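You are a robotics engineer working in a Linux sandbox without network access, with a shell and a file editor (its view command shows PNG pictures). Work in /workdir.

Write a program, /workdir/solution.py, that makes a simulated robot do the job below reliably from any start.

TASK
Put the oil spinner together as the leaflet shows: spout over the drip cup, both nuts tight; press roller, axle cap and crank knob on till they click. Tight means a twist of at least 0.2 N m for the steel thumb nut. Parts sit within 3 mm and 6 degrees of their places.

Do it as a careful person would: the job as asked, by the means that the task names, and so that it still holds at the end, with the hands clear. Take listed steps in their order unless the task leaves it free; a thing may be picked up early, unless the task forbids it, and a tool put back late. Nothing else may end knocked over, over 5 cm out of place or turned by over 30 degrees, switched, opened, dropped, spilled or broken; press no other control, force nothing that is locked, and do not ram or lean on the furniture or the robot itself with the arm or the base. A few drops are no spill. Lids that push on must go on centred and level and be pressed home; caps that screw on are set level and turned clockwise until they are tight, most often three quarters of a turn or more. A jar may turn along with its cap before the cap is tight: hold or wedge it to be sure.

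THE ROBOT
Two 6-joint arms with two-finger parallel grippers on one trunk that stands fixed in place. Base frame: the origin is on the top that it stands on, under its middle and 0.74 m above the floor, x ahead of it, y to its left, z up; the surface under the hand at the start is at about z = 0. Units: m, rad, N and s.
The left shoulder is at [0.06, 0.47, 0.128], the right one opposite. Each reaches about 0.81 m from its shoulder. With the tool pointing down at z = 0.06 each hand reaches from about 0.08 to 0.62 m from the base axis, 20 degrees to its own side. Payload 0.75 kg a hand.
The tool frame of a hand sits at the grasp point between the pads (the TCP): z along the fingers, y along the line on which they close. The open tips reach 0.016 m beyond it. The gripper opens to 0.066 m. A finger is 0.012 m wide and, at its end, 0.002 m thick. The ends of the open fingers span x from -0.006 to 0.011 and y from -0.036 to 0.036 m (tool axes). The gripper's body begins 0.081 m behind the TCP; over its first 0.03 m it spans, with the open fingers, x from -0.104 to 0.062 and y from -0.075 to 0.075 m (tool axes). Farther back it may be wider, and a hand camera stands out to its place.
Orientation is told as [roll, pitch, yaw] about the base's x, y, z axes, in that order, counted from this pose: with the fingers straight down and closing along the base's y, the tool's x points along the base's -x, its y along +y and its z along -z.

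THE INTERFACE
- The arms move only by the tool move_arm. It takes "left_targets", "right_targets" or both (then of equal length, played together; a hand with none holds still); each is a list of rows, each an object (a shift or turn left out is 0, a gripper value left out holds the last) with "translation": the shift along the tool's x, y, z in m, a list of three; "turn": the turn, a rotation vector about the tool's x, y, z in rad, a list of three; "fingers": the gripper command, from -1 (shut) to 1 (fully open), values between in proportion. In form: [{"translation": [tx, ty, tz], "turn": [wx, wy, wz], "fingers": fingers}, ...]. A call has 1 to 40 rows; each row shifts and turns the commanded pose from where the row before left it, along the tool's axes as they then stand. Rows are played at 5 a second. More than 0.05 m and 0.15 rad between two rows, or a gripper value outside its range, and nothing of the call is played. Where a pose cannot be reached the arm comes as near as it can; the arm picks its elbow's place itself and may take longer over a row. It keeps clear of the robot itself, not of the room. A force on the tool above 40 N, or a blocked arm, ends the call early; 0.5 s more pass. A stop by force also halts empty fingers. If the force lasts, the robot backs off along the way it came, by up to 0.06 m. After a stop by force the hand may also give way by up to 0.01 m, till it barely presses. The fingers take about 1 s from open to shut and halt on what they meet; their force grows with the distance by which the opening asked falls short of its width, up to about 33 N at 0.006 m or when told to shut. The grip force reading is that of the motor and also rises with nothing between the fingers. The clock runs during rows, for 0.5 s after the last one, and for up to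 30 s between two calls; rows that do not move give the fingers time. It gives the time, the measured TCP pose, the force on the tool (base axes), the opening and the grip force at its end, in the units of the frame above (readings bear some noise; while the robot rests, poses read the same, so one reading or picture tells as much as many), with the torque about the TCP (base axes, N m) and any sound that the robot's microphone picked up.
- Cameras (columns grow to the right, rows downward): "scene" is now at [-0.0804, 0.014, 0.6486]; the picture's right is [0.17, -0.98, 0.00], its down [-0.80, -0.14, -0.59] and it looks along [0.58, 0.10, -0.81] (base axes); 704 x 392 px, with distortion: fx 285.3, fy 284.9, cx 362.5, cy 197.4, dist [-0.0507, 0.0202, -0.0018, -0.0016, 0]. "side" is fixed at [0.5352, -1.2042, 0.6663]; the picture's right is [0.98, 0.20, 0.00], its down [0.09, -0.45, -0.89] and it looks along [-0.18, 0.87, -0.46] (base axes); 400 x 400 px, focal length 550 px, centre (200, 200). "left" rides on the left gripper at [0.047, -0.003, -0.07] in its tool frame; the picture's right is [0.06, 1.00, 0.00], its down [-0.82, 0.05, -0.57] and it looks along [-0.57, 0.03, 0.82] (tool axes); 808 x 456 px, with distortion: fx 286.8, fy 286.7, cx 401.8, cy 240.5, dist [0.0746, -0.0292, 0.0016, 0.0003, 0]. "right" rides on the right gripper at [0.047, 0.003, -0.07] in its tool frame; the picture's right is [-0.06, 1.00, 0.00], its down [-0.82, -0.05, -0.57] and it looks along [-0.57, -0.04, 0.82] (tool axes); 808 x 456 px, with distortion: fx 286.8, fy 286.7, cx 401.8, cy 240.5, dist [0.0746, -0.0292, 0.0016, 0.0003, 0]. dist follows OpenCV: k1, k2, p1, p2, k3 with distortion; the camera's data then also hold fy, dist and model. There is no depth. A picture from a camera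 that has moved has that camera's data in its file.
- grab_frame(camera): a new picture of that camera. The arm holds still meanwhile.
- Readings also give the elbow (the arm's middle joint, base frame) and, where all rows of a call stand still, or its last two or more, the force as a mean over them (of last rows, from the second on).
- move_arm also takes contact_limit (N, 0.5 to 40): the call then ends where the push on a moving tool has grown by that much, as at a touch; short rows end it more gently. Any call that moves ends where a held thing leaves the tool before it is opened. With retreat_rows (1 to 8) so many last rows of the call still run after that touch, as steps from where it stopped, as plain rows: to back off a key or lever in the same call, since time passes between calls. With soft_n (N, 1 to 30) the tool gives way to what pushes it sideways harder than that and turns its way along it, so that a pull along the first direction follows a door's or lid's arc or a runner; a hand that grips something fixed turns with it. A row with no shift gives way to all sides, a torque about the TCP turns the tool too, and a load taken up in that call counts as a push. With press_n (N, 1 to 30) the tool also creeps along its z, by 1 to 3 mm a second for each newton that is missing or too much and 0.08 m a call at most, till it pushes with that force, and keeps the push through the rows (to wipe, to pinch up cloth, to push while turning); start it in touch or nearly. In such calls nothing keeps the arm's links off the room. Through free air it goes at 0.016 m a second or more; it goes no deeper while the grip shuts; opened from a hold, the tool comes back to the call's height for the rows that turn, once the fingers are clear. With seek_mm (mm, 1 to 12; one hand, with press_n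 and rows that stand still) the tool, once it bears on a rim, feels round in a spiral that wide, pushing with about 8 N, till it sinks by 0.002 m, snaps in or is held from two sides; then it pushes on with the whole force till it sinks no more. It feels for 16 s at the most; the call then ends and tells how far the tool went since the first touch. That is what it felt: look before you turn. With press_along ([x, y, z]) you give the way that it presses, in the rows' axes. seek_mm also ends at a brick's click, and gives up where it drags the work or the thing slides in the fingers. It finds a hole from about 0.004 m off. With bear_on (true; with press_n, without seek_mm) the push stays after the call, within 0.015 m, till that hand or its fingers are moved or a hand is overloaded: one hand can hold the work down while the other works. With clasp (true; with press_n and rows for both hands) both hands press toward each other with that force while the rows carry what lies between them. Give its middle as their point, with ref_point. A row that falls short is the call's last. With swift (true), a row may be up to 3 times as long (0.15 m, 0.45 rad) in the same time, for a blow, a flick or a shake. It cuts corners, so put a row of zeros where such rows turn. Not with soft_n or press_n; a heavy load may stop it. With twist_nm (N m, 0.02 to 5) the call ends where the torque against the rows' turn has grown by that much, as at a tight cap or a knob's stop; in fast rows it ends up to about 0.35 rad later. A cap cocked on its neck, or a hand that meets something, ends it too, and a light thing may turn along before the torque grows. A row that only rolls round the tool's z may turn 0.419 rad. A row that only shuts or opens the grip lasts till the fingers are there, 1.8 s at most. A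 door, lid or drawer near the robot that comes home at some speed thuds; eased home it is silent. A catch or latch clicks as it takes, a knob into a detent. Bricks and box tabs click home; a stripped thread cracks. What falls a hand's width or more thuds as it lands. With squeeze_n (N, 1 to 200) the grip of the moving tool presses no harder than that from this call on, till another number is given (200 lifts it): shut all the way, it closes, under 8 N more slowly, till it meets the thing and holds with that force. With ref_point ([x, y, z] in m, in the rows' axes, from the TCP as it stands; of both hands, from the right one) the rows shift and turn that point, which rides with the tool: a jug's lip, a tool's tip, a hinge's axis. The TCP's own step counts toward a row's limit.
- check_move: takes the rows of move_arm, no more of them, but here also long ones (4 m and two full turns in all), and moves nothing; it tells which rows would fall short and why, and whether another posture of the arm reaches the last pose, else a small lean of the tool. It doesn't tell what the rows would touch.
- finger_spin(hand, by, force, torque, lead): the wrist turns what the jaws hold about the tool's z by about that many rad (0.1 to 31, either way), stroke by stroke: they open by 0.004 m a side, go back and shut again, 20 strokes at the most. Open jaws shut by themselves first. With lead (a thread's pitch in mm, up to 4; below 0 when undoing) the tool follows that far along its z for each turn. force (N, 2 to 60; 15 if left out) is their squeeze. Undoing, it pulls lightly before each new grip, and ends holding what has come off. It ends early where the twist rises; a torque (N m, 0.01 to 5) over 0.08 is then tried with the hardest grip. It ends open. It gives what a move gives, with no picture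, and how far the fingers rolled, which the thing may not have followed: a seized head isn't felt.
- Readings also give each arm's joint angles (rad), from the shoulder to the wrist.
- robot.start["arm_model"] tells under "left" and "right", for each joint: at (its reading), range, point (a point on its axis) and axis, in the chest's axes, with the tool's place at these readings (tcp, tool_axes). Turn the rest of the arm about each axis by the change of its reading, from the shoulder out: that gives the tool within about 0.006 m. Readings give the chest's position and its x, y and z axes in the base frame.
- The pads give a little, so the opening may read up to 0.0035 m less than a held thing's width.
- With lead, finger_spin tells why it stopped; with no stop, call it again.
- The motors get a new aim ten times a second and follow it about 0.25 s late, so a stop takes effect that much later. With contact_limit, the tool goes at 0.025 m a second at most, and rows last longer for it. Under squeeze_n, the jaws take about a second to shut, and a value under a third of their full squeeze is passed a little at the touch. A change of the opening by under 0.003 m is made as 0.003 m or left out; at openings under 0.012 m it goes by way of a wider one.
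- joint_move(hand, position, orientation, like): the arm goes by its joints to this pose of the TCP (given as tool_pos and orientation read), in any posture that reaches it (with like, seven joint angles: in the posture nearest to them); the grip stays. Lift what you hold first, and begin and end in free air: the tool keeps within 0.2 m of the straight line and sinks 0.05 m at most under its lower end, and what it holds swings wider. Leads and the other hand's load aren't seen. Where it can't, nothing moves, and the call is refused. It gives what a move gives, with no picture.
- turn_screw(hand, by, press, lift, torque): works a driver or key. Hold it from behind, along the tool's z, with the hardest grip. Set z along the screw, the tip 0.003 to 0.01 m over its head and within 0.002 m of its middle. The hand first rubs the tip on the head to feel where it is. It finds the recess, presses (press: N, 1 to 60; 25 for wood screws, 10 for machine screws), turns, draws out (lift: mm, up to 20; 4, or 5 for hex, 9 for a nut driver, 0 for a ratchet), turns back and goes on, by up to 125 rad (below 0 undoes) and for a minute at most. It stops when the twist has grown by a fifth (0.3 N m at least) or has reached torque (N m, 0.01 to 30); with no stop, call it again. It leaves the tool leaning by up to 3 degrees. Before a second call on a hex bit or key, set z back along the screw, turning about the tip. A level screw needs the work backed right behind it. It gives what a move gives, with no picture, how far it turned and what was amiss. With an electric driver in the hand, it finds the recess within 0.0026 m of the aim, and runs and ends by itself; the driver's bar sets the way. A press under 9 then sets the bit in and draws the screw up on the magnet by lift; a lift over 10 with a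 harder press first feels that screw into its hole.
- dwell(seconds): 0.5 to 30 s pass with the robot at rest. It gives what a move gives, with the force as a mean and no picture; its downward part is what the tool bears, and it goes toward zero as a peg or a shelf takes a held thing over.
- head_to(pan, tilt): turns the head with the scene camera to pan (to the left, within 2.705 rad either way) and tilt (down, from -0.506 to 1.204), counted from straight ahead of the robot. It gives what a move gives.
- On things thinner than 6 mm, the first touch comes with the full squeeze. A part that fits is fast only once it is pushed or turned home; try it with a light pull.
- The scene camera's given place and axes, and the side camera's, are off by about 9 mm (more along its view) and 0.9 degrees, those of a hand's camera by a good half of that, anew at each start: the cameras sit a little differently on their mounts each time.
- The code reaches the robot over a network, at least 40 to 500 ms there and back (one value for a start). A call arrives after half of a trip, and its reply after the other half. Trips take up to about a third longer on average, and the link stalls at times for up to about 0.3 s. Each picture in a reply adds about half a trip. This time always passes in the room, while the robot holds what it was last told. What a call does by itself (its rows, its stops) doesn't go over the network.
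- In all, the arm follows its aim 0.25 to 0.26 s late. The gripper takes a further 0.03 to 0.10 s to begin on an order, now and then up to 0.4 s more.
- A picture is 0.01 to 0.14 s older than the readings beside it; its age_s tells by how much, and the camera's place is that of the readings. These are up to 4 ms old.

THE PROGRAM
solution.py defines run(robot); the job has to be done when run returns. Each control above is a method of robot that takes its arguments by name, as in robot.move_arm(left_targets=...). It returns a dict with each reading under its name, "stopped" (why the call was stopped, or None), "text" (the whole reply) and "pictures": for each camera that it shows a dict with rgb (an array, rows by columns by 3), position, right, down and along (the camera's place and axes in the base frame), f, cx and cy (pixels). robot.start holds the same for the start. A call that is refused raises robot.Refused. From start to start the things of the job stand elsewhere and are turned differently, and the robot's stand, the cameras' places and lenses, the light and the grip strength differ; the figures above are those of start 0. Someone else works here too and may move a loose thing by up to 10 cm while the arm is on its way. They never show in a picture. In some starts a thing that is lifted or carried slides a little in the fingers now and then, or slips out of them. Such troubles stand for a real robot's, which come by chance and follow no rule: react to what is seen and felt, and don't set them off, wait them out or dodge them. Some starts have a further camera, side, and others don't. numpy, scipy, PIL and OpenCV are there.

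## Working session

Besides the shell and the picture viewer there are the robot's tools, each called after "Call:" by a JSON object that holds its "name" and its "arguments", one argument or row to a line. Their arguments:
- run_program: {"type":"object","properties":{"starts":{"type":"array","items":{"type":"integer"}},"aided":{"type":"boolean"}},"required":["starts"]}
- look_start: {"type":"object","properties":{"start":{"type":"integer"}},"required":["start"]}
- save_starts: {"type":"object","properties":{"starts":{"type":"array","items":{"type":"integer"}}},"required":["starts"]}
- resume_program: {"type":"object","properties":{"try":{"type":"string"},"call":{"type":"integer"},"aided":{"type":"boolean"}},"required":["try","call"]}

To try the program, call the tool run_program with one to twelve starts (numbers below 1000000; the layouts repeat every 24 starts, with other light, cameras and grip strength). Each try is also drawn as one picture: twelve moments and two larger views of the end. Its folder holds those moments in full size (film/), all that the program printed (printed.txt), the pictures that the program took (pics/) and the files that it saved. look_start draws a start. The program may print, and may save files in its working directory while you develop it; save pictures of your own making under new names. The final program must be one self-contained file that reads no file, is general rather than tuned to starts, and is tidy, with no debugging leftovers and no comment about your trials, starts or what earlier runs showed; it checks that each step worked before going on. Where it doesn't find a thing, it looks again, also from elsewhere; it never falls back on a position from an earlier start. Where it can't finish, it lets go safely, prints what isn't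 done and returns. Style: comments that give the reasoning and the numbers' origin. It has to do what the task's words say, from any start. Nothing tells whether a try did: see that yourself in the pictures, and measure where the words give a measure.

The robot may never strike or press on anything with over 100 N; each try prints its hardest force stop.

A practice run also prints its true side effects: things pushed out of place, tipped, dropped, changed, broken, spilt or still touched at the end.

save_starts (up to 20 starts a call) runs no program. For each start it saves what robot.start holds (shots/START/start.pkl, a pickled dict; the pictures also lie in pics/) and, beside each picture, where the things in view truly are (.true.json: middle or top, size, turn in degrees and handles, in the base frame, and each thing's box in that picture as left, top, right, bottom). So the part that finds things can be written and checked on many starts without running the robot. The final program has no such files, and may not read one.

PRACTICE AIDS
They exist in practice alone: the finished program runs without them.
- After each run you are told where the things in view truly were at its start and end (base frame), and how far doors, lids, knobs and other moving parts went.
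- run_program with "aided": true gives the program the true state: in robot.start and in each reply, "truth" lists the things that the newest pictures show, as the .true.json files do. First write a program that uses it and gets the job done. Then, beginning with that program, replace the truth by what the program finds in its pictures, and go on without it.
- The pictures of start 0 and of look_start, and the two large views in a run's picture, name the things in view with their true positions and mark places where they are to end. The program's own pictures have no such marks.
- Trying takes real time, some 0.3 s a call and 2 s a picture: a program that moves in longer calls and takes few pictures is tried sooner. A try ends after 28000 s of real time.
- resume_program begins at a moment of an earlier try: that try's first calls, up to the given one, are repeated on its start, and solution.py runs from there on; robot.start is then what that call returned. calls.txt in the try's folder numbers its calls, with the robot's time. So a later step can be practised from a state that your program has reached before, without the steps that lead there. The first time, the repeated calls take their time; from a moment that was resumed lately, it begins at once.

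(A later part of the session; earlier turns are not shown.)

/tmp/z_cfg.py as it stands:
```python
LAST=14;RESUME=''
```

```bash
cd /workdir; ls; ls src dev runs; wc -l src/*.py dev/*.py; cat dev/mk.sh; cat build.py
```

```text
build.py
dev
pics
runs
shots
solution.py
src
start0
dev:
armfit.py
armfit2.py
armfit3.py
ba0.py
ba1.py
ba2.py
base0.py
base1.py
crops.py
findtest.py
fing.py
fing2.py
fitbase.py
fitbase2.py
hyst.py
kin.py
mk.sh
mont.py
parts0.py
plantest.py
plotsteps.py
pv.py
shape.py
sweeps.py
track.py
up.py
vis.py
z_job.py
z_kp.py
z_note.py
z_nut.py
z_sweep.py
z_touch.py

runs:
002_start0
003_start1
004_start0
005_start0
005_start4
005_start5
006_start0
007_start4
008_start4
009_start0
010_start0
011_start10
011_start11
011_start3
011_start4
011_start6
011_start7
011_start9
012_start0
013_start0
014_start0
015_start0
016_start0
017_start0
018_start0
019_start0
020_start0
021_start0
021_start10

src:
a_head.py
b_shapes.py
c_vision.py
d_find.py
e_arm.py
f_plan.py
g_bench.py
h_job.py
   115 src/a_head.py
   254 src/b_shapes.py
   160 src/c_vision.py
   229 src/d_find.py
   236 src/e_arm.py
   322 src/f_plan.py
   244 src/g_bench.py
   401 src/h_job.py
    28 dev/armfit.py
    12 dev/armfit2.py
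    29 dev/armfit3.py
    39 dev/ba0.py
    26 dev/ba1.py
    34 dev/ba2.py
    25 dev/base0.py
    43 dev/base1.py
    22 dev/crops.py
    24 dev/findtest.py
    16 dev/fing.py
    46 dev/fing2.py
    20 dev/fitbase.py
    19 dev/fitbase2.py
    11 dev/hyst.py
    22 dev/kin.py
    10 dev/mont.py
    37 dev/parts0.py
    32 dev/plantest.py
    11 dev/plotsteps.py
    21 dev/pv.py
    73 dev/shape.py
    13 dev/sweeps.py
    59 dev/track.py
     7 dev/up.py
    88 dev/vis.py
    62 dev/z_job.py
    15 dev/z_kp.py
    24 dev/z_note.py
    26 dev/z_nut.py
    35 dev/z_sweep.py
    28 dev/z_touch.py
  2918 total
#!/bin/bash
# mk.sh LAST [statefile]
cd /workdir; echo "LAST=$1;RESUME='$2'" > /tmp/z_cfg.py; python build.py dev/z_note.py /tmp/z_cfg.py dev/z_job.py && python -c "import solution"
import glob,sys
# build.py [devfile ...]: concatenates src/[a-y]_*.py (+ dev files) into solution.py
parts=[open(f).read() for f in sorted(glob.glob('/workdir/src/[a-y]_*.py'))]+[open(f).read() for f in sys.argv[1:]]
open('/workdir/solution.py','w').write(''.join(parts).rstrip('\n')+'\n')
```

```bash
cd /workdir; cat src/a_head.py src/b_shapes.py
```

```text
"""Puts the oil spinner together.

The leaflet's order: bush and cup, drum, basket, lid, two sleeves, bar, two nuts, wheel and roller, cap and knob.

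The holes leave about half a millimetre of play, while the arms' readings are off by millimetres and degrees.
So each arm first measures its own errors by looking at the spinner's base from several sides. After that every
part is measured by the hand's camera on the table, in the fingers and in its place, by fitting its outline
to the picture. A part that one grip cannot take all the way is set down and taken again, by either hand.

Frames are 4 x 4 matrices, in metres; shapes are given in millimetres.
"""
from dataclasses import dataclass, field
from functools import cached_property

import cv2
import numpy as np
from scipy.optimize import least_squares
from scipy.spatial import ConvexHull, cKDTree
from scipy.spatial.transform import Rotation

MM = 1e-3
DEG = np.pi / 180
EYE = np.eye(4)
X, Y, Z = 0, 1, 2


class Mishap(Exception):
    """A step went wrong in a way that looking again and starting it anew may mend."""


# ---------------------------------------------------------------- frames

def frame(turn=np.eye(3), place=(0, 0, 0)):
    result = np.eye(4)
    result[:3, :3], result[:3, 3] = turn, place
    return result


def shift(x=0.0, y=0.0, z=0.0):
    """A shift, or an array of them."""
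    place = np.stack(np.broadcast_arrays(x, y, z), -1)
    result = np.tile(EYE, place.shape[:-1] + (1, 1))
    result[..., :3, 3] = place
    return result


def spin(axis, angle):
    """A turn about a coordinate axis, or an array of them."""
    result = np.tile(EYE, np.shape(angle) + (1, 1))
    i, j = (axis + 1) % 3, (axis + 2) % 3
    result[..., i, i] = result[..., j, j] = np.cos(angle)
    result[..., j, i], result[..., i, j] = np.sin(angle), -np.sin(angle)
    return result


def nudge(step):
    """The frame of a rotation vector followed by a shift (six numbers)."""
    return frame(Rotation.from_rotvec(step[:3]).as_matrix(), step[3:])


def step_of(pose):
    """The inverse of nudge, also for an array of frames."""
    return np.concatenate([Rotation.from_matrix(pose[..., :3, :3]).as_rotvec(), pose[..., :3, 3]], -1)


def inv(pose):
    result = np.zeros_like(pose)
    result[..., :3, :3] = np.swapaxes(pose[..., :3, :3], -1, -2)
    result[..., :3, 3:] = -result[..., :3, :3] @ pose[..., :3, 3:]
    result[..., 3, 3] = 1
    return result


def apply(pose, points):
    """Points (n x 3, or a single one) carried by a frame or by each of an array of frames."""
    points = np.asarray(points, float)
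    moved = np.atleast_2d(points) @ np.swapaxes(pose[..., :3, :3], -1, -2) + pose[..., None, :3, 3]
    return moved[..., 0, :] if points.ndim == 1 else moved


def about(point, motion):
    """The motion, given in the room's axes, with its turn centred on the point."""
    return shift(*point) @ motion @ shift(*-np.asarray(point))


def length(vectors):
    return np.linalg.norm(vectors, axis=-1)


def unit(vectors):
    return vectors / (length(vectors)[..., None] + 1e-12)


def span(low, high, step):
    """Evenly spaced values with both ends, at most one step apart."""
    return np.linspace(low, high, max(int(np.ceil((high - low) / step - 1e-9)), 1) + 1)


def grid(*axes):
    return [values.ravel() for values in np.meshgrid(*axes, indexing="ij")]


def yaw_of(pose):
    return np.arctan2(pose[1, 0], pose[0, 0])


def flattened(pose):
    """The pose as it would stand on the table."""
    return shift(*pose[:2, 3]) @ spin(Z, yaw_of(pose))


def lean_of(pose):
    return np.arccos(np.clip(pose[2, 2], -1, 1))


# ---------------------------------------------------------------- shapes

def ring(radius, height, count):
    """Points of a level circle and its tangents."""
    angle = np.arange(count) * 2 * np.pi / count
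    cos, sin, flat = np.cos(angle), np.sin(angle), np.zeros(count)
    return np.c_[radius * cos, radius * sin, flat + height], np.c_[-sin, cos, flat]


def line(start, end, density):
    """Points of a straight edge and its tangents."""
    count = int(np.clip(length(end - start) * density, 3, 60))
    return np.linspace(start, end, count), np.tile(unit(end - start), (count, 1))


class Tube:
    """An upright cylinder, perhaps bored or tapered.

    edges names those that show well in pictures: t and b for the outer rims at top and bottom, i and j for
    the bore's, s for the two sides. A rounded rim shows further in, by the bevel.
    """

    def __init__(self, radius, bottom, top, edges="tsb", bore=0.0, foot=None, bevel=0.0, at=(0, 0, 0), turn=EYE):
        self.radius, self.bottom, self.top = radius * MM, bottom * MM, top * MM
        self.bore, self.bevel, self.foot = bore * MM, bevel * MM, (foot or radius) * MM
        self.edges, self.pose = edges, shift(*np.array(at) * MM) @ turn
        self.ball = np.array([0, 0, (top + bottom) / 2, np.hypot(radius, (top - bottom) / 2)]) * MM

    def outline(self, eye, density):
        rims = {"t": (self.radius - self.bevel, self.top - self.bevel), "i": (self.bore, self.top),
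                "b": (self.foot - self.bevel, self.bottom + self.bevel), "j": (self.bore, self.bottom)}
        found = [ring(radius, height, int(np.clip(2 * np.pi * radius * density, 12, 120)))
                 for key, (radius, height) in rims.items() if key in self.edges]
        level = self.foot + (self.radius - self.foot) * (eye[Z] - self.bottom) / (self.top - self.bottom)
        if "s" in self.edges and abs(level) < length(eye[:2]):
            for side in (-1, 1):
                angle = np.arctan2(eye[Y], eye[X]) + side * np.arccos(level / length(eye[:2]))
                out = np.array([np.cos(angle), np.sin(angle), 0])
                low, high = self.foot * out + [0, 0, self.bottom], self.radius * out + [0, 0, self.top]
                found.append(line(0.92 * low + 0.08 * high, 0.08 * low + 0.92 * high, density))
        return found

    def hides(self, eye, points):
        slack = 0.25 * MM + 1.2 * self.bevel    # keeps a shape from hiding its own edges
        ray = points - eye
        rise = np.where(abs(ray[:, Z]) < 1e-9, 1e-9, ray[:, Z])
        ends = np.sort([(self.bottom + slack - eye[Z]) / rise, (self.top - slack - eye[Z]) / rise], axis=0)
        first, last = np.maximum(ends[0], 0), np.minimum(ends[1], 1)
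        nearest = np.clip(-(ray[:, :2] @ eye[:2]) / (length(ray[:, :2]) ** 2 + 1e-12), first, last)
        at_first, at_last, closest = (length(eye[:2] + t[:, None] * ray[:, :2]) for t in (first, last, nearest))
        in_bore = np.maximum(at_first, at_last) < self.bore + slack if self.bore else False
        return (first < last) & (closest < min(self.radius, self.foot) - slack) & np.logical_not(in_bore)

    def surface(self, step):
        rings = [(np.interp(z, (self.bottom, self.top), (self.foot, self.radius)), z)
                 for z in span(self.bottom, self.top, step)]
        rings += [(radius, self.top) for radius in span(self.bore, self.radius, step)[:-1]]
        return np.vstack([ring(radius, z, max(int(2 * np.pi * radius / step), 6))[0] for radius, z in rings])


class Slab:
    """A plate with a convex plan, corners anticlockwise. Its edges are used short of the rounded corners."""

    def __init__(self, corners, bottom, top, edges="t", corner=2.0, pose=EYE):
        self.corners, self.bottom, self.top = np.array(corners) * MM, bottom * MM, top * MM
        self.edges, self.corner, self.pose = edges, corner * MM, pose
        self.ahead = unit(np.roll(self.corners, -1, 0) - self.corners)
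        out = np.c_[self.ahead[:, Y], -self.ahead[:, X], np.zeros(len(corners))]
        self.normals = np.vstack([out, (0, 0, 1), (0, 0, -1)])
        self.offsets = np.r_[(out[:, :2] * self.corners).sum(1), self.top, -self.bottom]
        middle = self.corners.mean(0)
        self.ball = np.r_[middle, self.top, length(self.corners - middle).max() + self.top - self.bottom]

    def outline(self, eye, density):
        starts = self.corners + self.corner * self.ahead
        ends = np.roll(self.corners, -1, 0) - self.corner * self.ahead
        return [line(np.r_[start, z], np.r_[end, z], density) for start, end in zip(starts, ends)
                for key, z in (("t", self.top), ("b", self.bottom)) if key in self.edges]

    def hides(self, eye, points):
        rate = (points - eye) @ self.normals.T + 1e-12
        crossing = (self.offsets - 0.3 * MM - self.normals @ eye) / rate
        return np.where(rate < 0, crossing, 0).max(1).clip(0) < np.where(rate > 0, crossing, 1).min(1).clip(None, 1)

    def surface(self, step):
        plan = np.column_stack(grid(*map(span, self.corners.min(0), self.corners.max(0), (step, step))))
        plan = plan[(plan @ self.normals[:-2, :2].T <= self.offsets[:-2] + 1e-6).all(1)]
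        return np.vstack([np.c_[plan, np.full(len(plan), z)] for z in (self.bottom, self.top)])


class Wire:
    """A straight edge that hides nothing."""

    pose, ball = EYE, np.zeros(4)

    def __init__(self, start, end):
        self.start, self.end = np.array(start) * MM, np.array(end) * MM

    def outline(self, eye, density):
        return [line(self.start, self.end, density)]

    def hides(self, eye, points):
        return np.zeros(len(points), bool)


class Body:
    """A rigid set of shapes. Each has a frame, and a ball (middle and radius) that encloses it."""

    def __init__(self, *shapes):
        self.shapes = [(shape, shape.pose) for shape in shapes]

    def joined(self, others):
        """This body with others, each given with its frame."""
        result = Body()
        result.shapes = self.shapes + [(shape, pose @ own) for body, pose in others for shape, own in body.shapes]
        return result

    def outline(self, eye, density):
        """The points of the edges that the eye sees, and their tangents."""
        found = [(apply(pose, points), tangents @ pose[:3, :3].T)
                 for (shape, pose), own_eye in zip(self.shapes, apply(self.backs, eye))
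                 for points, tangents in shape.outline(own_eye, density)]
        points, tangents = (np.vstack(column) for column in zip(*found))
        seen = ~self.hides(eye, points)
        return points[seen], tangents[seen]

    def hides(self, eye, points):
        hidden = np.zeros(len(points), bool)
        if self.shapes and len(points):
            to_balls = self.balls[:, :3] - eye
            in_line = unit(points - eye) @ to_balls.T > np.sqrt(abs(length(to_balls) ** 2 - self.balls[:, 3] ** 2))
            in_line |= length(to_balls) < self.balls[:, 3]
            for k in np.flatnonzero(in_line.any(0)):
                some, back = in_line[:, k], self.backs[k]
                hidden[some] |= self.shapes[k][0].hides(apply(back, eye), apply(back, points[some]))
        return hidden

    @cached_property
    def backs(self):
        return inv(np.array([pose for _, pose in self.shapes]))

    @cached_property
    def balls(self):
        return np.array([[*pose[:3, :3] @ shape.ball[:3] + pose[:3, 3], shape.ball[3]] for shape, pose in self.shapes])

    def surface(self, step):
        return np.vstack([apply(pose, shape.surface(step)) for shape, pose in self.shapes])

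    @cached_property
    def cloud(self):
        """Points on the surface, closer together than a finger is wide."""
        return self.surface(7 * MM)


def box(x0, x1, y0, y1):
    return [(x0, y0), (x1, y0), (x1, y1), (x0, y1)]


# ---------------------------------------------------------------- the parts

# All sizes were measured by fitting these shapes to close pictures of the parts. A part's frame lies under its
# axis as it stands. The base's frame lies under the centre pin, x towards the wheel's side, the cup towards -y.
POST, AXLE, CRANK, CUP_RING = 112.0, 51.4, 29.1, -108.4

BASE = Body(
    Slab([(-40, -141.8), (40, -141.8), (129.6, -50), (129.6, 59.7), (-129.6, 59.7), (-129.6, -50)], 0, 12.6, corner=12),
    Slab(box(-100.4, -43.7, -70.4, -45.7), 14, 14.1),                                   # label
    Tube(24.2, 14, 15.9, "t", at=(0, CUP_RING, 0)),
    Tube(42, 14, 47, ""), Tube(50, 47, 49.5, "t"),                                      # pedestal
    Tube(12.5, 49.5, 63.4, "t"), Tube(4, 63.4, 101, "s"),                               # collar and centre pin
    *[shape for side in (-1, 1) for shape in (
        Tube(8.5, 14, 107.2, "ts", at=(side * POST, 0, 0)),                             # post
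        Tube(3.9, 107.2, 168, "s", at=(side * POST, 0, 0)),                             # its stud
        Tube(3.1, 29, 65, "s", at=(side * 10.2, -76.8, 0)))])                           # fork for the spout

# The leaflet leans back from its foot edge (its frame, x away from the robot); its stand ends 193 mm behind.
LEAFLET = Body(Slab(box(0, 308, -210, 210), -1, 0, pose=shift(z=5 * MM) @ spin(Y, -59 * DEG)))
LEAFLET_DEPTH = 193 * MM

UPRIGHT, LYING, UPTURNED = 0.0, 90 * DEG, 180 * DEG
HEADINGS = np.arange(0, 360, 15) * DEG
AT_AXIS = tuple((0, 0, heading) for heading in HEADINGS)
AT_DRUM_WALL = tuple((69 * np.cos(a), 69 * np.sin(a), a + side * 90 * DEG) for a in HEADINGS for side in (-1, 1))
ACROSS_BAR = tuple((x, 0, heading) for x in (0, 20, -20) for heading in (0, 180 * DEG))


@dataclass(eq=False)
class Part:
    name: str
    body: Body                  # its first shape has the part's colour
    colour: str
    width: float                # mm between the pads
    floor: float                # mm above the part's foot that the fingertips go down to
    grips: tuple = AT_AXIS      # where in its plan the pads may close (mm), and the hand's heading there
    rests: tuple = (UPRIGHT,)   # the leans at which it can rest on the table, the usual one first
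    mark: Body = None           # the detail that tells which way it faces
    turns: tuple = ()           # the turns that change nothing but the mark's place
    is_round: bool = True       # whether its turn about its own axis is of no account
    squeeze: float = 200.0      # N; 200 is the gripper's full force
    pad: float = 4.0            # mm along the tool's x at which it is held; the pads' middle unless it has to spin

    @cached_property
    def height(self):
        return self.body.cloud[:, Z].max()

    @cached_property
    def radius(self):
        return length(self.body.cloud[:, :2]).max()

    @cached_property
    def face(self):
        """Points on the coloured shape."""
        return Body(self.body.shapes[0][0]).surface(max(self.radius / 8, 2.5 * MM))

    def resting(self, lean):
        """The part's frame as it rests with that lean, its middle over the origin."""
        pose = spin(Y, lean) @ shift(z=-self.height / 2)
        return shift(z=-apply(pose, self.body.cloud)[:, Z].min()) @ pose


ANY_YAW, HALF_TURN = spin(Z, np.arange(0, 360, 1.5) * DEG), spin(Z, np.r_[0, np.pi])
SPOUT = Tube(6, 72, 96, "ts", at=(0, 0, 8), turn=spin(X, 90 * DEG))
AXLE_PIN = Tube(4, 10, 41, "ts", bevel=0.5, at=(AXLE, 0, 0))
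CRANK_PIN = Tube(3, 11.2, 25, "ts", bevel=0.5, at=(CRANK, 0, 0))


def end_over_end(height):
    return np.array([EYE, shift(z=height * MM) @ spin(Y, np.pi)])


def push_on(name, radius, height, bevel, bore, colour, floor, rests=(UPRIGHT, LYING)):
    """A cylinder with a blind hole in its foot. The hood round the mark keeps grazing views of it from counting."""
    return Part(name, Body(Tube(radius, 0, height, bevel=bevel)), colour, 2 * radius, floor, rests=rests,
                mark=Body(Tube(bore, 0, 0.1, "b"), Tube(40, -3, 3, "", bore + 4.5)), turns=end_over_end(height))


BUSH = Part("bearing bush", Body(Tube(11, 0, 10, "tsbij", 4.45, bevel=0.2)), "white", 22, 2, rests=(UPRIGHT, LYING))
CUP = Part("drip cup", Body(Tube(25, 0, 28, "tib", 23.8, foot=20.85), Tube(20.8, 0, 2, "")), "yellow", 49, 14, squeeze=8)
DRUM = Part("drum", Body(Tube(70, 0, 80, "tis", 67.9), Tube(69, 0, 2, "", 13.3), Tube(16.5, 2, 13.1, "ti", 13.3), SPOUT),
            "steel", 2, 58, AT_DRUM_WALL, mark=Body(SPOUT), turns=ANY_YAW, is_round=False)
BASKET = Part("basket", Body(Tube(58, 0, 44.6, "tisb", 54.8), Tube(57, 0, 2, ""), Tube(9, 2, 44.6, "ts"),
                             Tube(4, 44.6, 96, "ts", bevel=0.5)), "orange", 8, 72)
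LID = Part("lid", Body(Tube(15, 9.5, 21.3, "tsbi", 4.95, bevel=0.3), Tube(72, 6, 9, "t", 4.95), Tube(66, 0, 6, "", 64)),
           "black", 29.6, 11.5)
SLEEVE = Part("spacer sleeve", Body(Tube(9, 0, 40, "tsbij", 4.45, bevel=0.2)), "black", 18, 22, rests=(UPRIGHT, LYING))
BAR = Part("bridge bar", Body(Slab(box(-128, 128, -18, 18), 0, 10, "tb", 3), AXLE_PIN,
                              *[Tube(radius, 9.9, 10, "t", at=(x, 0, 0)) for x, radius in ((-POST, 4.5), (0, 5.2), (POST, 4.5))]),
           "green", 36, 1.5, ACROSS_BAR, mark=Body(AXLE_PIN), turns=HALF_TURN, is_round=False)
NUT = Part("thumb nut", Body(Tube(12.6, 4, 14, "tsbi", 4.3), Tube(8, 0, 4, "", 4.3)), "steel", 25.2, 4, pad=0)
WHEEL = Part("hand wheel", Body(Tube(37.2, 0, 11.2, "t"), Tube(40, 2.6, 9.4, "tb"), Tube(9.9, 11.2, 22, "tis", 4.43), CRANK_PIN),
             "red", 19.8, 13, mark=Body(CRANK_PIN), turns=ANY_YAW, is_round=False)
ROLLER = push_on("drive roller", 11, 18, 0.3, 4, "blue", 5)
CAP = push_on("axle cap", 9, 13, 0.6, 4, "white", 3)
KNOB = push_on("crank knob", 9, 36, 0.6, 3.1, "tan", 16, rests=(LYING, UPRIGHT))
```

```bash
cd /workdir; cat src/h_job.py
```

```text
# ---------------------------------------------------------------- the job

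@dataclass(eq=False)
class Step:
    """One part's place. Heights are those of its foot, in mm, in the host's frame (the base's if there is none)."""

    part: Part
    x: float
    y: float
    seat: float          # where it comes to rest
    mouth: float         # where it first needs to be centred
    clear: float         # where it is well above what it goes onto
    host: Part = None
    clicks: bool = False


STEPS = [
    Step(BUSH, 0, 0, 66, 101, 121),
    Step(CUP, 0, CUP_RING, 14, 18, 75),
    Step(DRUM, 0, 0, 50, 76, 118),
    Step(BASKET, 0, 0, 76, 101, 145),
    Step(LID, 0, 0, 48.5, 96, 115, BASKET),
    Step(SLEEVE, -POST, 0, 108, 168, 188),
    Step(SLEEVE, POST, 0, 108, 168, 188),
    Step(BAR, 0, 0, 148, 172, 191),
    Step(NUT, -POST, 0, 165.4, 168, 188),
    Step(NUT, POST, 0, 165.4, 168, 188),
    Step(WHEEL, AXLE, 0, 10, 41, 58, BAR),
    Step(ROLLER, 0, 0, 11, 24, 43, BAR, clicks=True),
    Step(CAP, AXLE, 0, 33, 41, 59, BAR, clicks=True),
    Step(KNOB, CRANK, 0, 11, 25, 45, WHEEL, clicks=True)]

HOVER = 3.5 * MM    # over a pin while the part is centred; heights are known to about 1.5 mm
# Where to try next when a part lands on its pin's top. The chamfers catch it from 2 mm off.
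SEARCH = [(0, 0), (0, 0)] + [(2 * MM * np.cos(a), 2 * MM * np.sin(a)) for a in np.array([0, 180, 90, 270]) * DEG]
PITCH, THREAD = 1.25 * MM, 7.4 * MM    # of the studs; a nut goes down that far from where it rests to the bar
TWIST = 0.3                            # N m beyond friction; half as much again as the task asks
ATTEMPTS = 7


@dataclass(eq=False)
class Load:
    """A part in the fingers. Frames are in the tool's frame."""

    part: Part
    pose: np.ndarray
    shown: np.ndarray = None    # the pose that fits its picture best, which is off a little but shows any slip


class Job(Bench):
    def __init__(self, robot):
        super().__init__(robot)
        self.done, self.failed = [], []    # steps; tool poses at which something went wrong
        self.tumbled = False               # whether a part may have fallen over

    def seat_of(self, step, fitted=None):
        """The part's frame when fitted, in the base's frame."""
        host = next((thing.pose for thing in fitted or self.fitted if thing.part is step.host), EYE)
        return host @ shift(step.x * MM, step.y * MM, step.seat * MM)

    def assembly(self, without=None):
        return BASE.joined([(thing.part.body, thing.pose) for thing in self.fitted if thing is not without])

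    # ------------------------------------------------------------ measuring

    def measure_grip(self, arm, view):
        """Notes how the part sits in the fingers just after they have shut on it.

        One picture tells the lean badly, so that is taken over from how the part stood on the table.
        """
        held = arm.held
        pad, expected = view.tool @ shift(*pad_of(held.part)), view.tool @ held.pose
        spread = (0.2, 0.3, 2, 0.5, 0.5, 0.5) if held.part is DRUM else (0.2, 0.3, 0.5, 1.5, 0.7, 0.5)
        found = fit([view], held.part.body, expected, spread, reach=9, pivot=pad)
        free = fit([view], held.part.body, found.pose, (3, 6, 3, 3, 1, 3), reach=4, pivot=pad)
        merit = merit_of(view, held.part, free, Body())
        note("grip", held.part.name, found.support, found.count, step_of(inv(pad) @ found.pose @ inv(expected) @ pad) / np.repeat([DEG, MM], 3),
             "free", free.support, merit, step_of(inv(pad) @ free.pose @ inv(found.pose) @ pad) / np.repeat([DEG, MM], 3))
        show(view, [(held.part.body, found.pose)])
        held.pose, held.shown = inv(view.tool) @ found.pose, inv(view.tool) @ free.pose

    def has_slipped(self, arm, view):
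        """Whether the part has moved in the fingers; if so, its pose is brought up to date as well as may be."""
        held = arm.held
        if arm.opening < held.part.width * MM / 2:
            raise Mishap(f"the {held.part.name} has left the fingers")
        pad, before = view.tool @ shift(*pad_of(held.part)), view.tool @ held.shown
        now = fit([view], held.part.body, before, (3, 6, 3, 3, 1, 3), reach=6, pivot=pad)
        points, pixels, normals = view.outline(held.part.body, before)
        moved = ((view.project(apply(inv(view.pose) @ now.pose @ inv(before), points)) - pixels) * normals).sum(1)
        note("slip?", held.part.name, now.support, np.sqrt(np.mean(moved ** 2)), step_of(inv(pad) @ now.pose @ inv(before) @ pad) / np.repeat([DEG, MM], 3), arm.opening / MM)
        if np.sqrt(np.mean(moved ** 2)) < 1.5:
            return False
        held.pose, held.shown = inv(view.tool) @ now.pose @ inv(held.shown) @ held.pose, inv(view.tool) @ now.pose
        return True

    def measure_base(self, view, expected, screen):
        """The base as this view has it, which takes in what is left of the arm's errors."""
        found = fit([view], self.assembly(), expected, (0.3, 0.3, 1, 2, 2, 1), screen, reach=6)
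        note("base", found.support, found.count, step_of(inv(expected) @ found.pose) / np.repeat([DEG, MM], 3))
        return found.pose if found.support > 0.35 and found.count > 100 else expected

    # ------------------------------------------------------------ taking and putting down

    def take(self, thing, move, lift):
        arm, part = move.arm, thing.part
        self.travel(arm, arm.solve(shift(z=lift) @ thing.pose @ move.grasp)[0], open_for(part))
        self.measure(thing, arm.look())
        self.failed.append(thing.pose @ move.grasp)
        arm.glide(thing.pose @ move.grasp)
        self.measure(thing, arm.look())
        arm.settle(thing.pose @ move.grasp, pad_of(part), 1.5 * MM)
        arm.grip(0, squeeze_n=part.squeeze)
        note("gripped", part.name, arm.opening / MM, arm.reading("finger_force"))
        if not max(part.width / 2, part.width - 4) < arm.opening / MM < part.width + 2:
            raise Mishap(f"the fingers did not shut on the {part.name}")
        grip = inv(arm.pose) @ thing.pose
        self.loose.remove(thing)
        arm.held, arm.moves = Load(part, shift(y=-apply(grip @ move.grasp, pad_of(part))[Y]) @ grip), 0
        self.measure_grip(arm, arm.look())
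        arm.glide(shift(z=lift) @ arm.pose)
        self.failed.pop()

    def let_go(self, arm, rise):
        arm.grip(open_for(arm.held.part))
        arm.held, arm.moves = None, 0
        arm.glide(shift(z=rise) @ arm.pose)

    def set_down(self, arm, target=None):
        """Puts the held part on the table, at the target or wherever it suits."""
        part, router = arm.held.part, Router.for_held(arm, self.failed)
        stop, grasp, price = router.cheapest_of([router.stop(target, self.room())] if target is not None else [])
        if not np.isfinite(price):
            stop, grasp, price = router.cheapest_of(router.spots(self.room(), part.rests))
        if not np.isfinite(price):
            raise Mishap(f"no place to put the {part.name} down")
        pose = stop.pose @ grasp @ arm.held.pose
        self.travel(arm, arm.solve(shift(z=stop.lift) @ pose @ inv(arm.held.pose))[0])
        self.has_slipped(arm, arm.look())
        arm.glide(shift(z=4 * MM) @ pose @ inv(arm.held.pose))
        arm.glide(shift(z=-1.5 * MM) @ pose @ inv(arm.held.pose), 0.2, free=False)
        self.loose.append(Thing(part, pose))
        self.let_go(arm, stop.lift)
        self.measure(self.loose[-1], arm.look())
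        return self.loose[-1]

    # ------------------------------------------------------------ fitting

    def mount(self, arm, step, seat):
        """Centres the held part over its place and lowers it there. Gives the base as seen from close by."""
        held, part, base = arm.held, step.part, self.base
        depth, lift = (step.mouth - step.seat) * MM, (step.clear - step.seat) * MM

        def tool_at(height, aside=(0, 0)):
            return base @ seat @ shift(*aside, height) @ inv(held.pose)

        def height():
            return (inv(base @ seat) @ arm.pose @ held.pose)[Z, 3]

        def measure():
            view = arm.look()
            if self.has_slipped(arm, view):
                note("SLIPPED")
            found = self.measure_base(view, base, Body().joined([(part.body, view.tool @ held.pose)]))
            show(view, [(part.body, view.tool @ held.pose), (self.assembly(), found)])
            note("   off", step_of(inv(found @ seat) @ view.tool @ held.pose) / np.repeat([DEG, MM], 3))
            return found

        self.travel(arm, arm.solve(tool_at(lift))[0])
        base = measure()
        self.failed.append(tool_at(0))
        for aside in SEARCH:
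            arm.glide(tool_at(depth + HOVER, aside), 0.3)
            base = measure()
            miss = arm.settle(tool_at(depth + HOVER, aside), held.pose[:3, 3], 0.7 * MM, (2 if part.is_round else 0.3) * DEG)
            note("settled", miss / MM, (height() - depth) / MM)
            arm.glide(tool_at(max(depth - 9 * MM, -MM), aside), 0.15, free=False)
            note("in", (height() - depth) / MM, step_of(inv(base @ seat) @ arm.pose @ held.pose) / np.repeat([DEG, MM], 3), arm.reading("contact_force"))
            if depth < 5 * MM or height() < depth - 3 * MM:
                break
            note("BLOCKED")
            measure()
            arm.glide(tool_at(depth + 3 * HOVER), 0.3)
        else:
            raise Mishap(f"the {part.name} does not go onto its pin")
        if depth > 8 * MM:
            arm.glide(tool_at(0), 0.2, free=False)
            note("down", step_of(inv(base @ seat) @ arm.pose @ held.pose) / np.repeat([DEG, MM], 3), arm.reading("contact_force"))
        if step.clicks:
            self.press(arm, tool_at(0))
        self.failed.pop()
        return base

    def press(self, arm, home):
        """Aims deeper and deeper below the home pose until the part clicks; the wrist is kept from giving way."""
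        wish = home
        while "snap" not in self.link.heard:
            if arm.reading("contact_force")[Z] > 34 or (home - wish)[Z, 3] > 60 * MM or self.link.reply["stopped"]:
                raise Mishap(f"the {arm.held.part.name} does not click")
            righting = nudge(np.r_[0.5 * step_of(home @ inv(arm.pose))[:3], 0, 0, -4 * MM])
            wish = about(apply(wish @ arm.held.pose, (0, 0, 0)), righting) @ wish
            arm.drive(arm.solve(wish)[0], free=False)
            note("press", (home - wish)[Z, 3] / MM, step_of(inv(home @ arm.held.pose) @ arm.pose @ arm.held.pose) / np.repeat([DEG, MM], 3), arm.reading("contact_force"))
        arm.drive(arm.solve(home)[0], free=False)

    def tighten(self, arm, axis, grasp):
        """Screws the nut down in strokes, the first with the grip that brought it. axis is its frame as it rests."""
        upright = grasp[Z, Z] < -0.999
        opening = open_for(NUT)
        high, low = free_arc(arm, self.room(self.fitted[-1]), axis, grasp, opening)
        turned, stops = 0.0, 0

        def hand(heading, rise=0.0):
            return axis @ spin(Z, heading) @ shift(z=rise - min(turned * PITCH / (2 * np.pi), THREAD)) @ grasp

        def swing(start, end, rise, rate):
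            headings = start + eased(int(abs(end - start) / rate) + 2) * (end - start)
            path = arm.solve(hand(headings, rise))[0]
            if upright:    # only the last joint has to move
                path = np.c_[np.tile(arm.angles[:5], (len(path), 1)), path[:, 5]]
            return path

        def heading():
            return low - 0.2 + (yaw_of(inv(axis) @ arm.pose @ inv(grasp)) - low + 0.2) % (2 * np.pi)

        while turned < 1.5 * 2 * np.pi * THREAD / PITCH:
            start = heading()
            # The stop on torque comes a quarter of a second late, so the last turn and a half is made slowly.
            rate = 0.08 if stops else 0.4 if upright and turned + high - low < 2 * np.pi * (THREAD / PITCH - 1.5) else 0.11
            stopped = arm.drive(swing(start, low, 0, rate), free=False, twist_nm=TWIST)["stopped"]
            stroke = start - heading()
            turned += stroke
            note("stroke", stroke, turned, stopped, arm.reading("wrist_torque"), arm.reading("contact_force"),
                 step_of(inv(hand(heading())) @ arm.pose) / np.repeat([DEG, MM], 3), arm.opening / MM)
            stops = stops + 1 if stopped and stroke < 0.35 else int(bool(stopped))
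            if stops == 2:
                return turned
            arm.grip(opening)
            arm.held = None
            if not stopped or heading() - low < 0.6:
                if upright:
                    arm.drive(swing(heading(), high, 0, 0.4))
                else:
                    arm.drive(np.vstack([arm.straight(hand(heading(), 18 * MM)), swing(heading(), high, 18 * MM, 0.13)]))
                    arm.glide(hand(high), 0.3)
            miss = arm.settle(hand(min(heading(), high)), pad_of(NUT), 0.7 * MM, 4 * DEG)
            arm.grip(0)
            note("   regrip", miss / MM, arm.opening / MM)
            if abs(arm.opening / MM - NUT.width) > 3:
                raise Mishap("the fingers did not shut on the nut")
        raise Mishap("the nut turns without getting tight")

    def check_seat(self, view, thing, step, base):
        """How far above its seat the part is seen, and how well it is seen."""
        part, screen = thing.part, Body().joined([(thing.part.body, base @ thing.pose)])
        self.fitted.remove(thing)
        base = self.measure_base(view, base, screen)
        others = Body().joined([(self.assembly(), base)])
        self.fitted.append(thing)
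        seat = base @ thing.pose
        rises = shift(z=span(-2, max(step.mouth - step.seat, 8) + 2, 0.5) * MM)
        found = fit([view], part.body, view.best_motion(part.body, seat, rises, others), (1, 1, 0.01, 0.7, 0.7, 3), others, reach=4)
        merit = merit_of(view, part, found, others)
        note("seated", part.name, merit, found.count, step_of(inv(seat) @ found.pose) / np.repeat([DEG, MM], 3))
        show(view, [(part.body, found.pose), (self.assembly(thing), base)])
        return (inv(seat) @ found.pose)[Z, 3], merit

    def goal_for(self, router, step, room, seat):
        """The router's stop at the step's place. For a nut the grasps are priced by the strokes that they allow."""
        extra = 0.0
        if step.part is NUT:
            arcs = np.array([[-np.diff(free_arc(arm, room, seat, grasp, open_for(NUT)))[0] if 0 <= tilt < 50 * DEG else 0.0
                              for grasp, tilt in zip(router.grasps[0], TILTS)] for arm in self.arms])
            extra = np.where(arcs > 0.7, 40 / (arcs + 0.01) + 25 * (TILTS != 0), np.inf)[:, None]
            extra -= extra.min()
        return router.stop(seat, room, (step.clear - step.seat) * MM, extra)

    def bring(self, thing, step):
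        """Gets the thing into a hand that can fit it; gives that arm."""
        for _ in range(4):
            if not thing.oriented:
                self.inspect(thing)
            room, router = self.room(thing), Router.for_loose(self.arms, thing, self.failed)
            start = router.stop(thing.pose, room)
            move = router.first_move(start, self.goal_for(router, step, room, self.base @ self.seat_of(step)))
            if move is None:
                break
            note("move", thing.part.name, move.arm.side, move.final, np.arctan2(-(thing.pose @ move.grasp)[Z, X], -(thing.pose @ move.grasp)[Z, Z]) / DEG)
            self.take(thing, move, start.lift)
            if move.final:
                return move
            thing = self.set_down(move.arm, move.target)
        raise Mishap(f"no grip takes the {thing.part.name} to its place")

    def attempt(self, step):
        part, seat = step.part, self.seat_of(step)
        self.recount()
        things = [thing for thing in self.loose if thing.part is part]
        if not things:
            raise Mishap(f"the {part.name} is nowhere to be seen")
        thing = min(things, key=lambda thing: length(thing.middle - (self.base @ seat)[:3, 3]))
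        if part in (ROLLER, CAP) and not self.tumbled:
            thing.oriented = True
        move = self.bring(thing, step)
        arm, lift = move.arm, (step.clear - step.seat) * MM
        if part is NUT:
            grasp = spin(Z, -yaw_of(move.grasp @ DOWNWARD)) @ move.grasp
            high, _ = free_arc(arm, self.room(), self.base @ seat, grasp, open_for(NUT))
            seat = seat @ spin(Z, high - yaw_of(move.grasp @ DOWNWARD))
        elif part.is_round:
            router = Router.for_held(arm, self.failed)
            _, grasp, price = router.cheapest_of([router.stop(self.base @ seat, self.room(), lift)])
            if not np.isfinite(price):
                raise Mishap(f"the {part.name} cannot be fitted with this grip")
            seat = seat @ grasp @ arm.held.pose
        self.link.heard = ""
        base = self.mount(arm, step, seat)
        thing = Thing(part, self.seat_of(step))
        self.fitted.append(thing)
        if part is NUT:
            self.tighten(arm, base @ thing.pose, grasp)
            thing.pose = shift(z=-THREAD) @ thing.pose
        arm.grip(open_for(part))
        arm.held, arm.moves = None, 0
        arm.glide(shift(z=min(lift, lift_for(part))) @ arm.pose)
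        view = arm.look()
        self.check_seat(view, thing, step, base)
        if part is WHEEL:
            seen = Thing(part, base @ thing.pose)
            orient(seen, [view], Body().joined([(self.assembly(thing), base)]))
            note("wheel yaw", yaw_of(inv(base) @ seen.pose) / DEG)
        if part is DRUM:
            seen = Thing(part, self.base @ thing.pose)
            self.fitted.remove(thing)
            orient(seen, [self.look_at_mark(seen, EYE[None])], self.around())
            self.fitted.append(thing)
            note("drum yaw", seen.oriented, step_of(inv(self.base @ thing.pose) @ seen.pose) / np.repeat([DEG, MM], 3))

    def make_way(self):
        """Moves to free places those parts that the growing spinner would box in before their turn comes."""
        fitted, waiting = [], list(self.loose)
        for step in STEPS:
            seat = self.seat_of(step, fitted)
            thing = min((thing for thing in waiting if thing.part is step.part), default=None,
                        key=lambda thing: length(thing.middle - (self.base @ seat)[:3, 3]))
            if thing:
                waiting.remove(thing)
                spinner = [(BASE, self.base)] + [(other.part.body, self.base @ other.pose) for other in fitted]
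                router = Router.for_loose(self.arms, thing)
                later = self.room(things=spinner + [(other.part.body, other.pose) for other in waiting])
                price = router.cheapest_of([router.stop(thing.pose, later)])[2]
                note("later", thing.part.name, price)
                if price > 4 and router.cheapest_of([router.stop(thing.pose, self.room(thing))])[2] < price - 1:
                    if not thing.oriented and thing.lean:
                        self.inspect(thing)
                    start = router.stop(thing.pose, self.room(thing))
                    goal = router.stop(self.base @ seat, self.room(things=spinner + self.things(thing)[1:]), (step.clear - step.seat) * MM)
                    move = router.first_move(start, goal, direct=False)
                    if move:
                        self.take(thing, move, start.lift)
                        waiting.append(self.set_down(move.arm, move.target))
                        waiting[-1].oriented = thing.oriented
            fitted.append(Thing(step.part, seat))

    # ------------------------------------------------------------ when things go wrong

    def recount(self):
        """Searches for the parts that are neither fitted nor known to lie somewhere."""
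        missing = [step.part for step in STEPS]
        for thing in self.loose + self.fitted:
            missing.remove(thing.part)
        if missing:
            self.search(missing, self.last_seen, self.tumbled)

    def recover(self):
        """Gets both hands empty and up in the free air."""
        for arm in self.arms:
            if arm.held and arm.opening < arm.held.part.width * MM / 2:
                self.last_seen, self.tumbled, arm.held = arm.pose[:3, 3], True, None
            if abs(arm.angles - self.home(arm)).max() > 10 * DEG:
                if not arm.held:
                    arm.grip(max(arm.opening + 2 * PLAY, 30 * MM))
                arm.glide(shift(z=60 * MM) @ arm.pose, 0.3, free=False)
            if arm.held:
                self.set_down(arm)

    def do(self, step):
        for _ in range(ATTEMPTS):
            try:
                return self.attempt(step)
            except Mishap as mishap:
                print(f"Trouble with the {step.part.name}: {mishap}.")
                note("MISHAP", mishap)
                self.recover()
        raise Mishap("too many attempts")

    def leave(self):
        for arm in self.arms:
            self.follow_way(arm, self.home(arm))
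```

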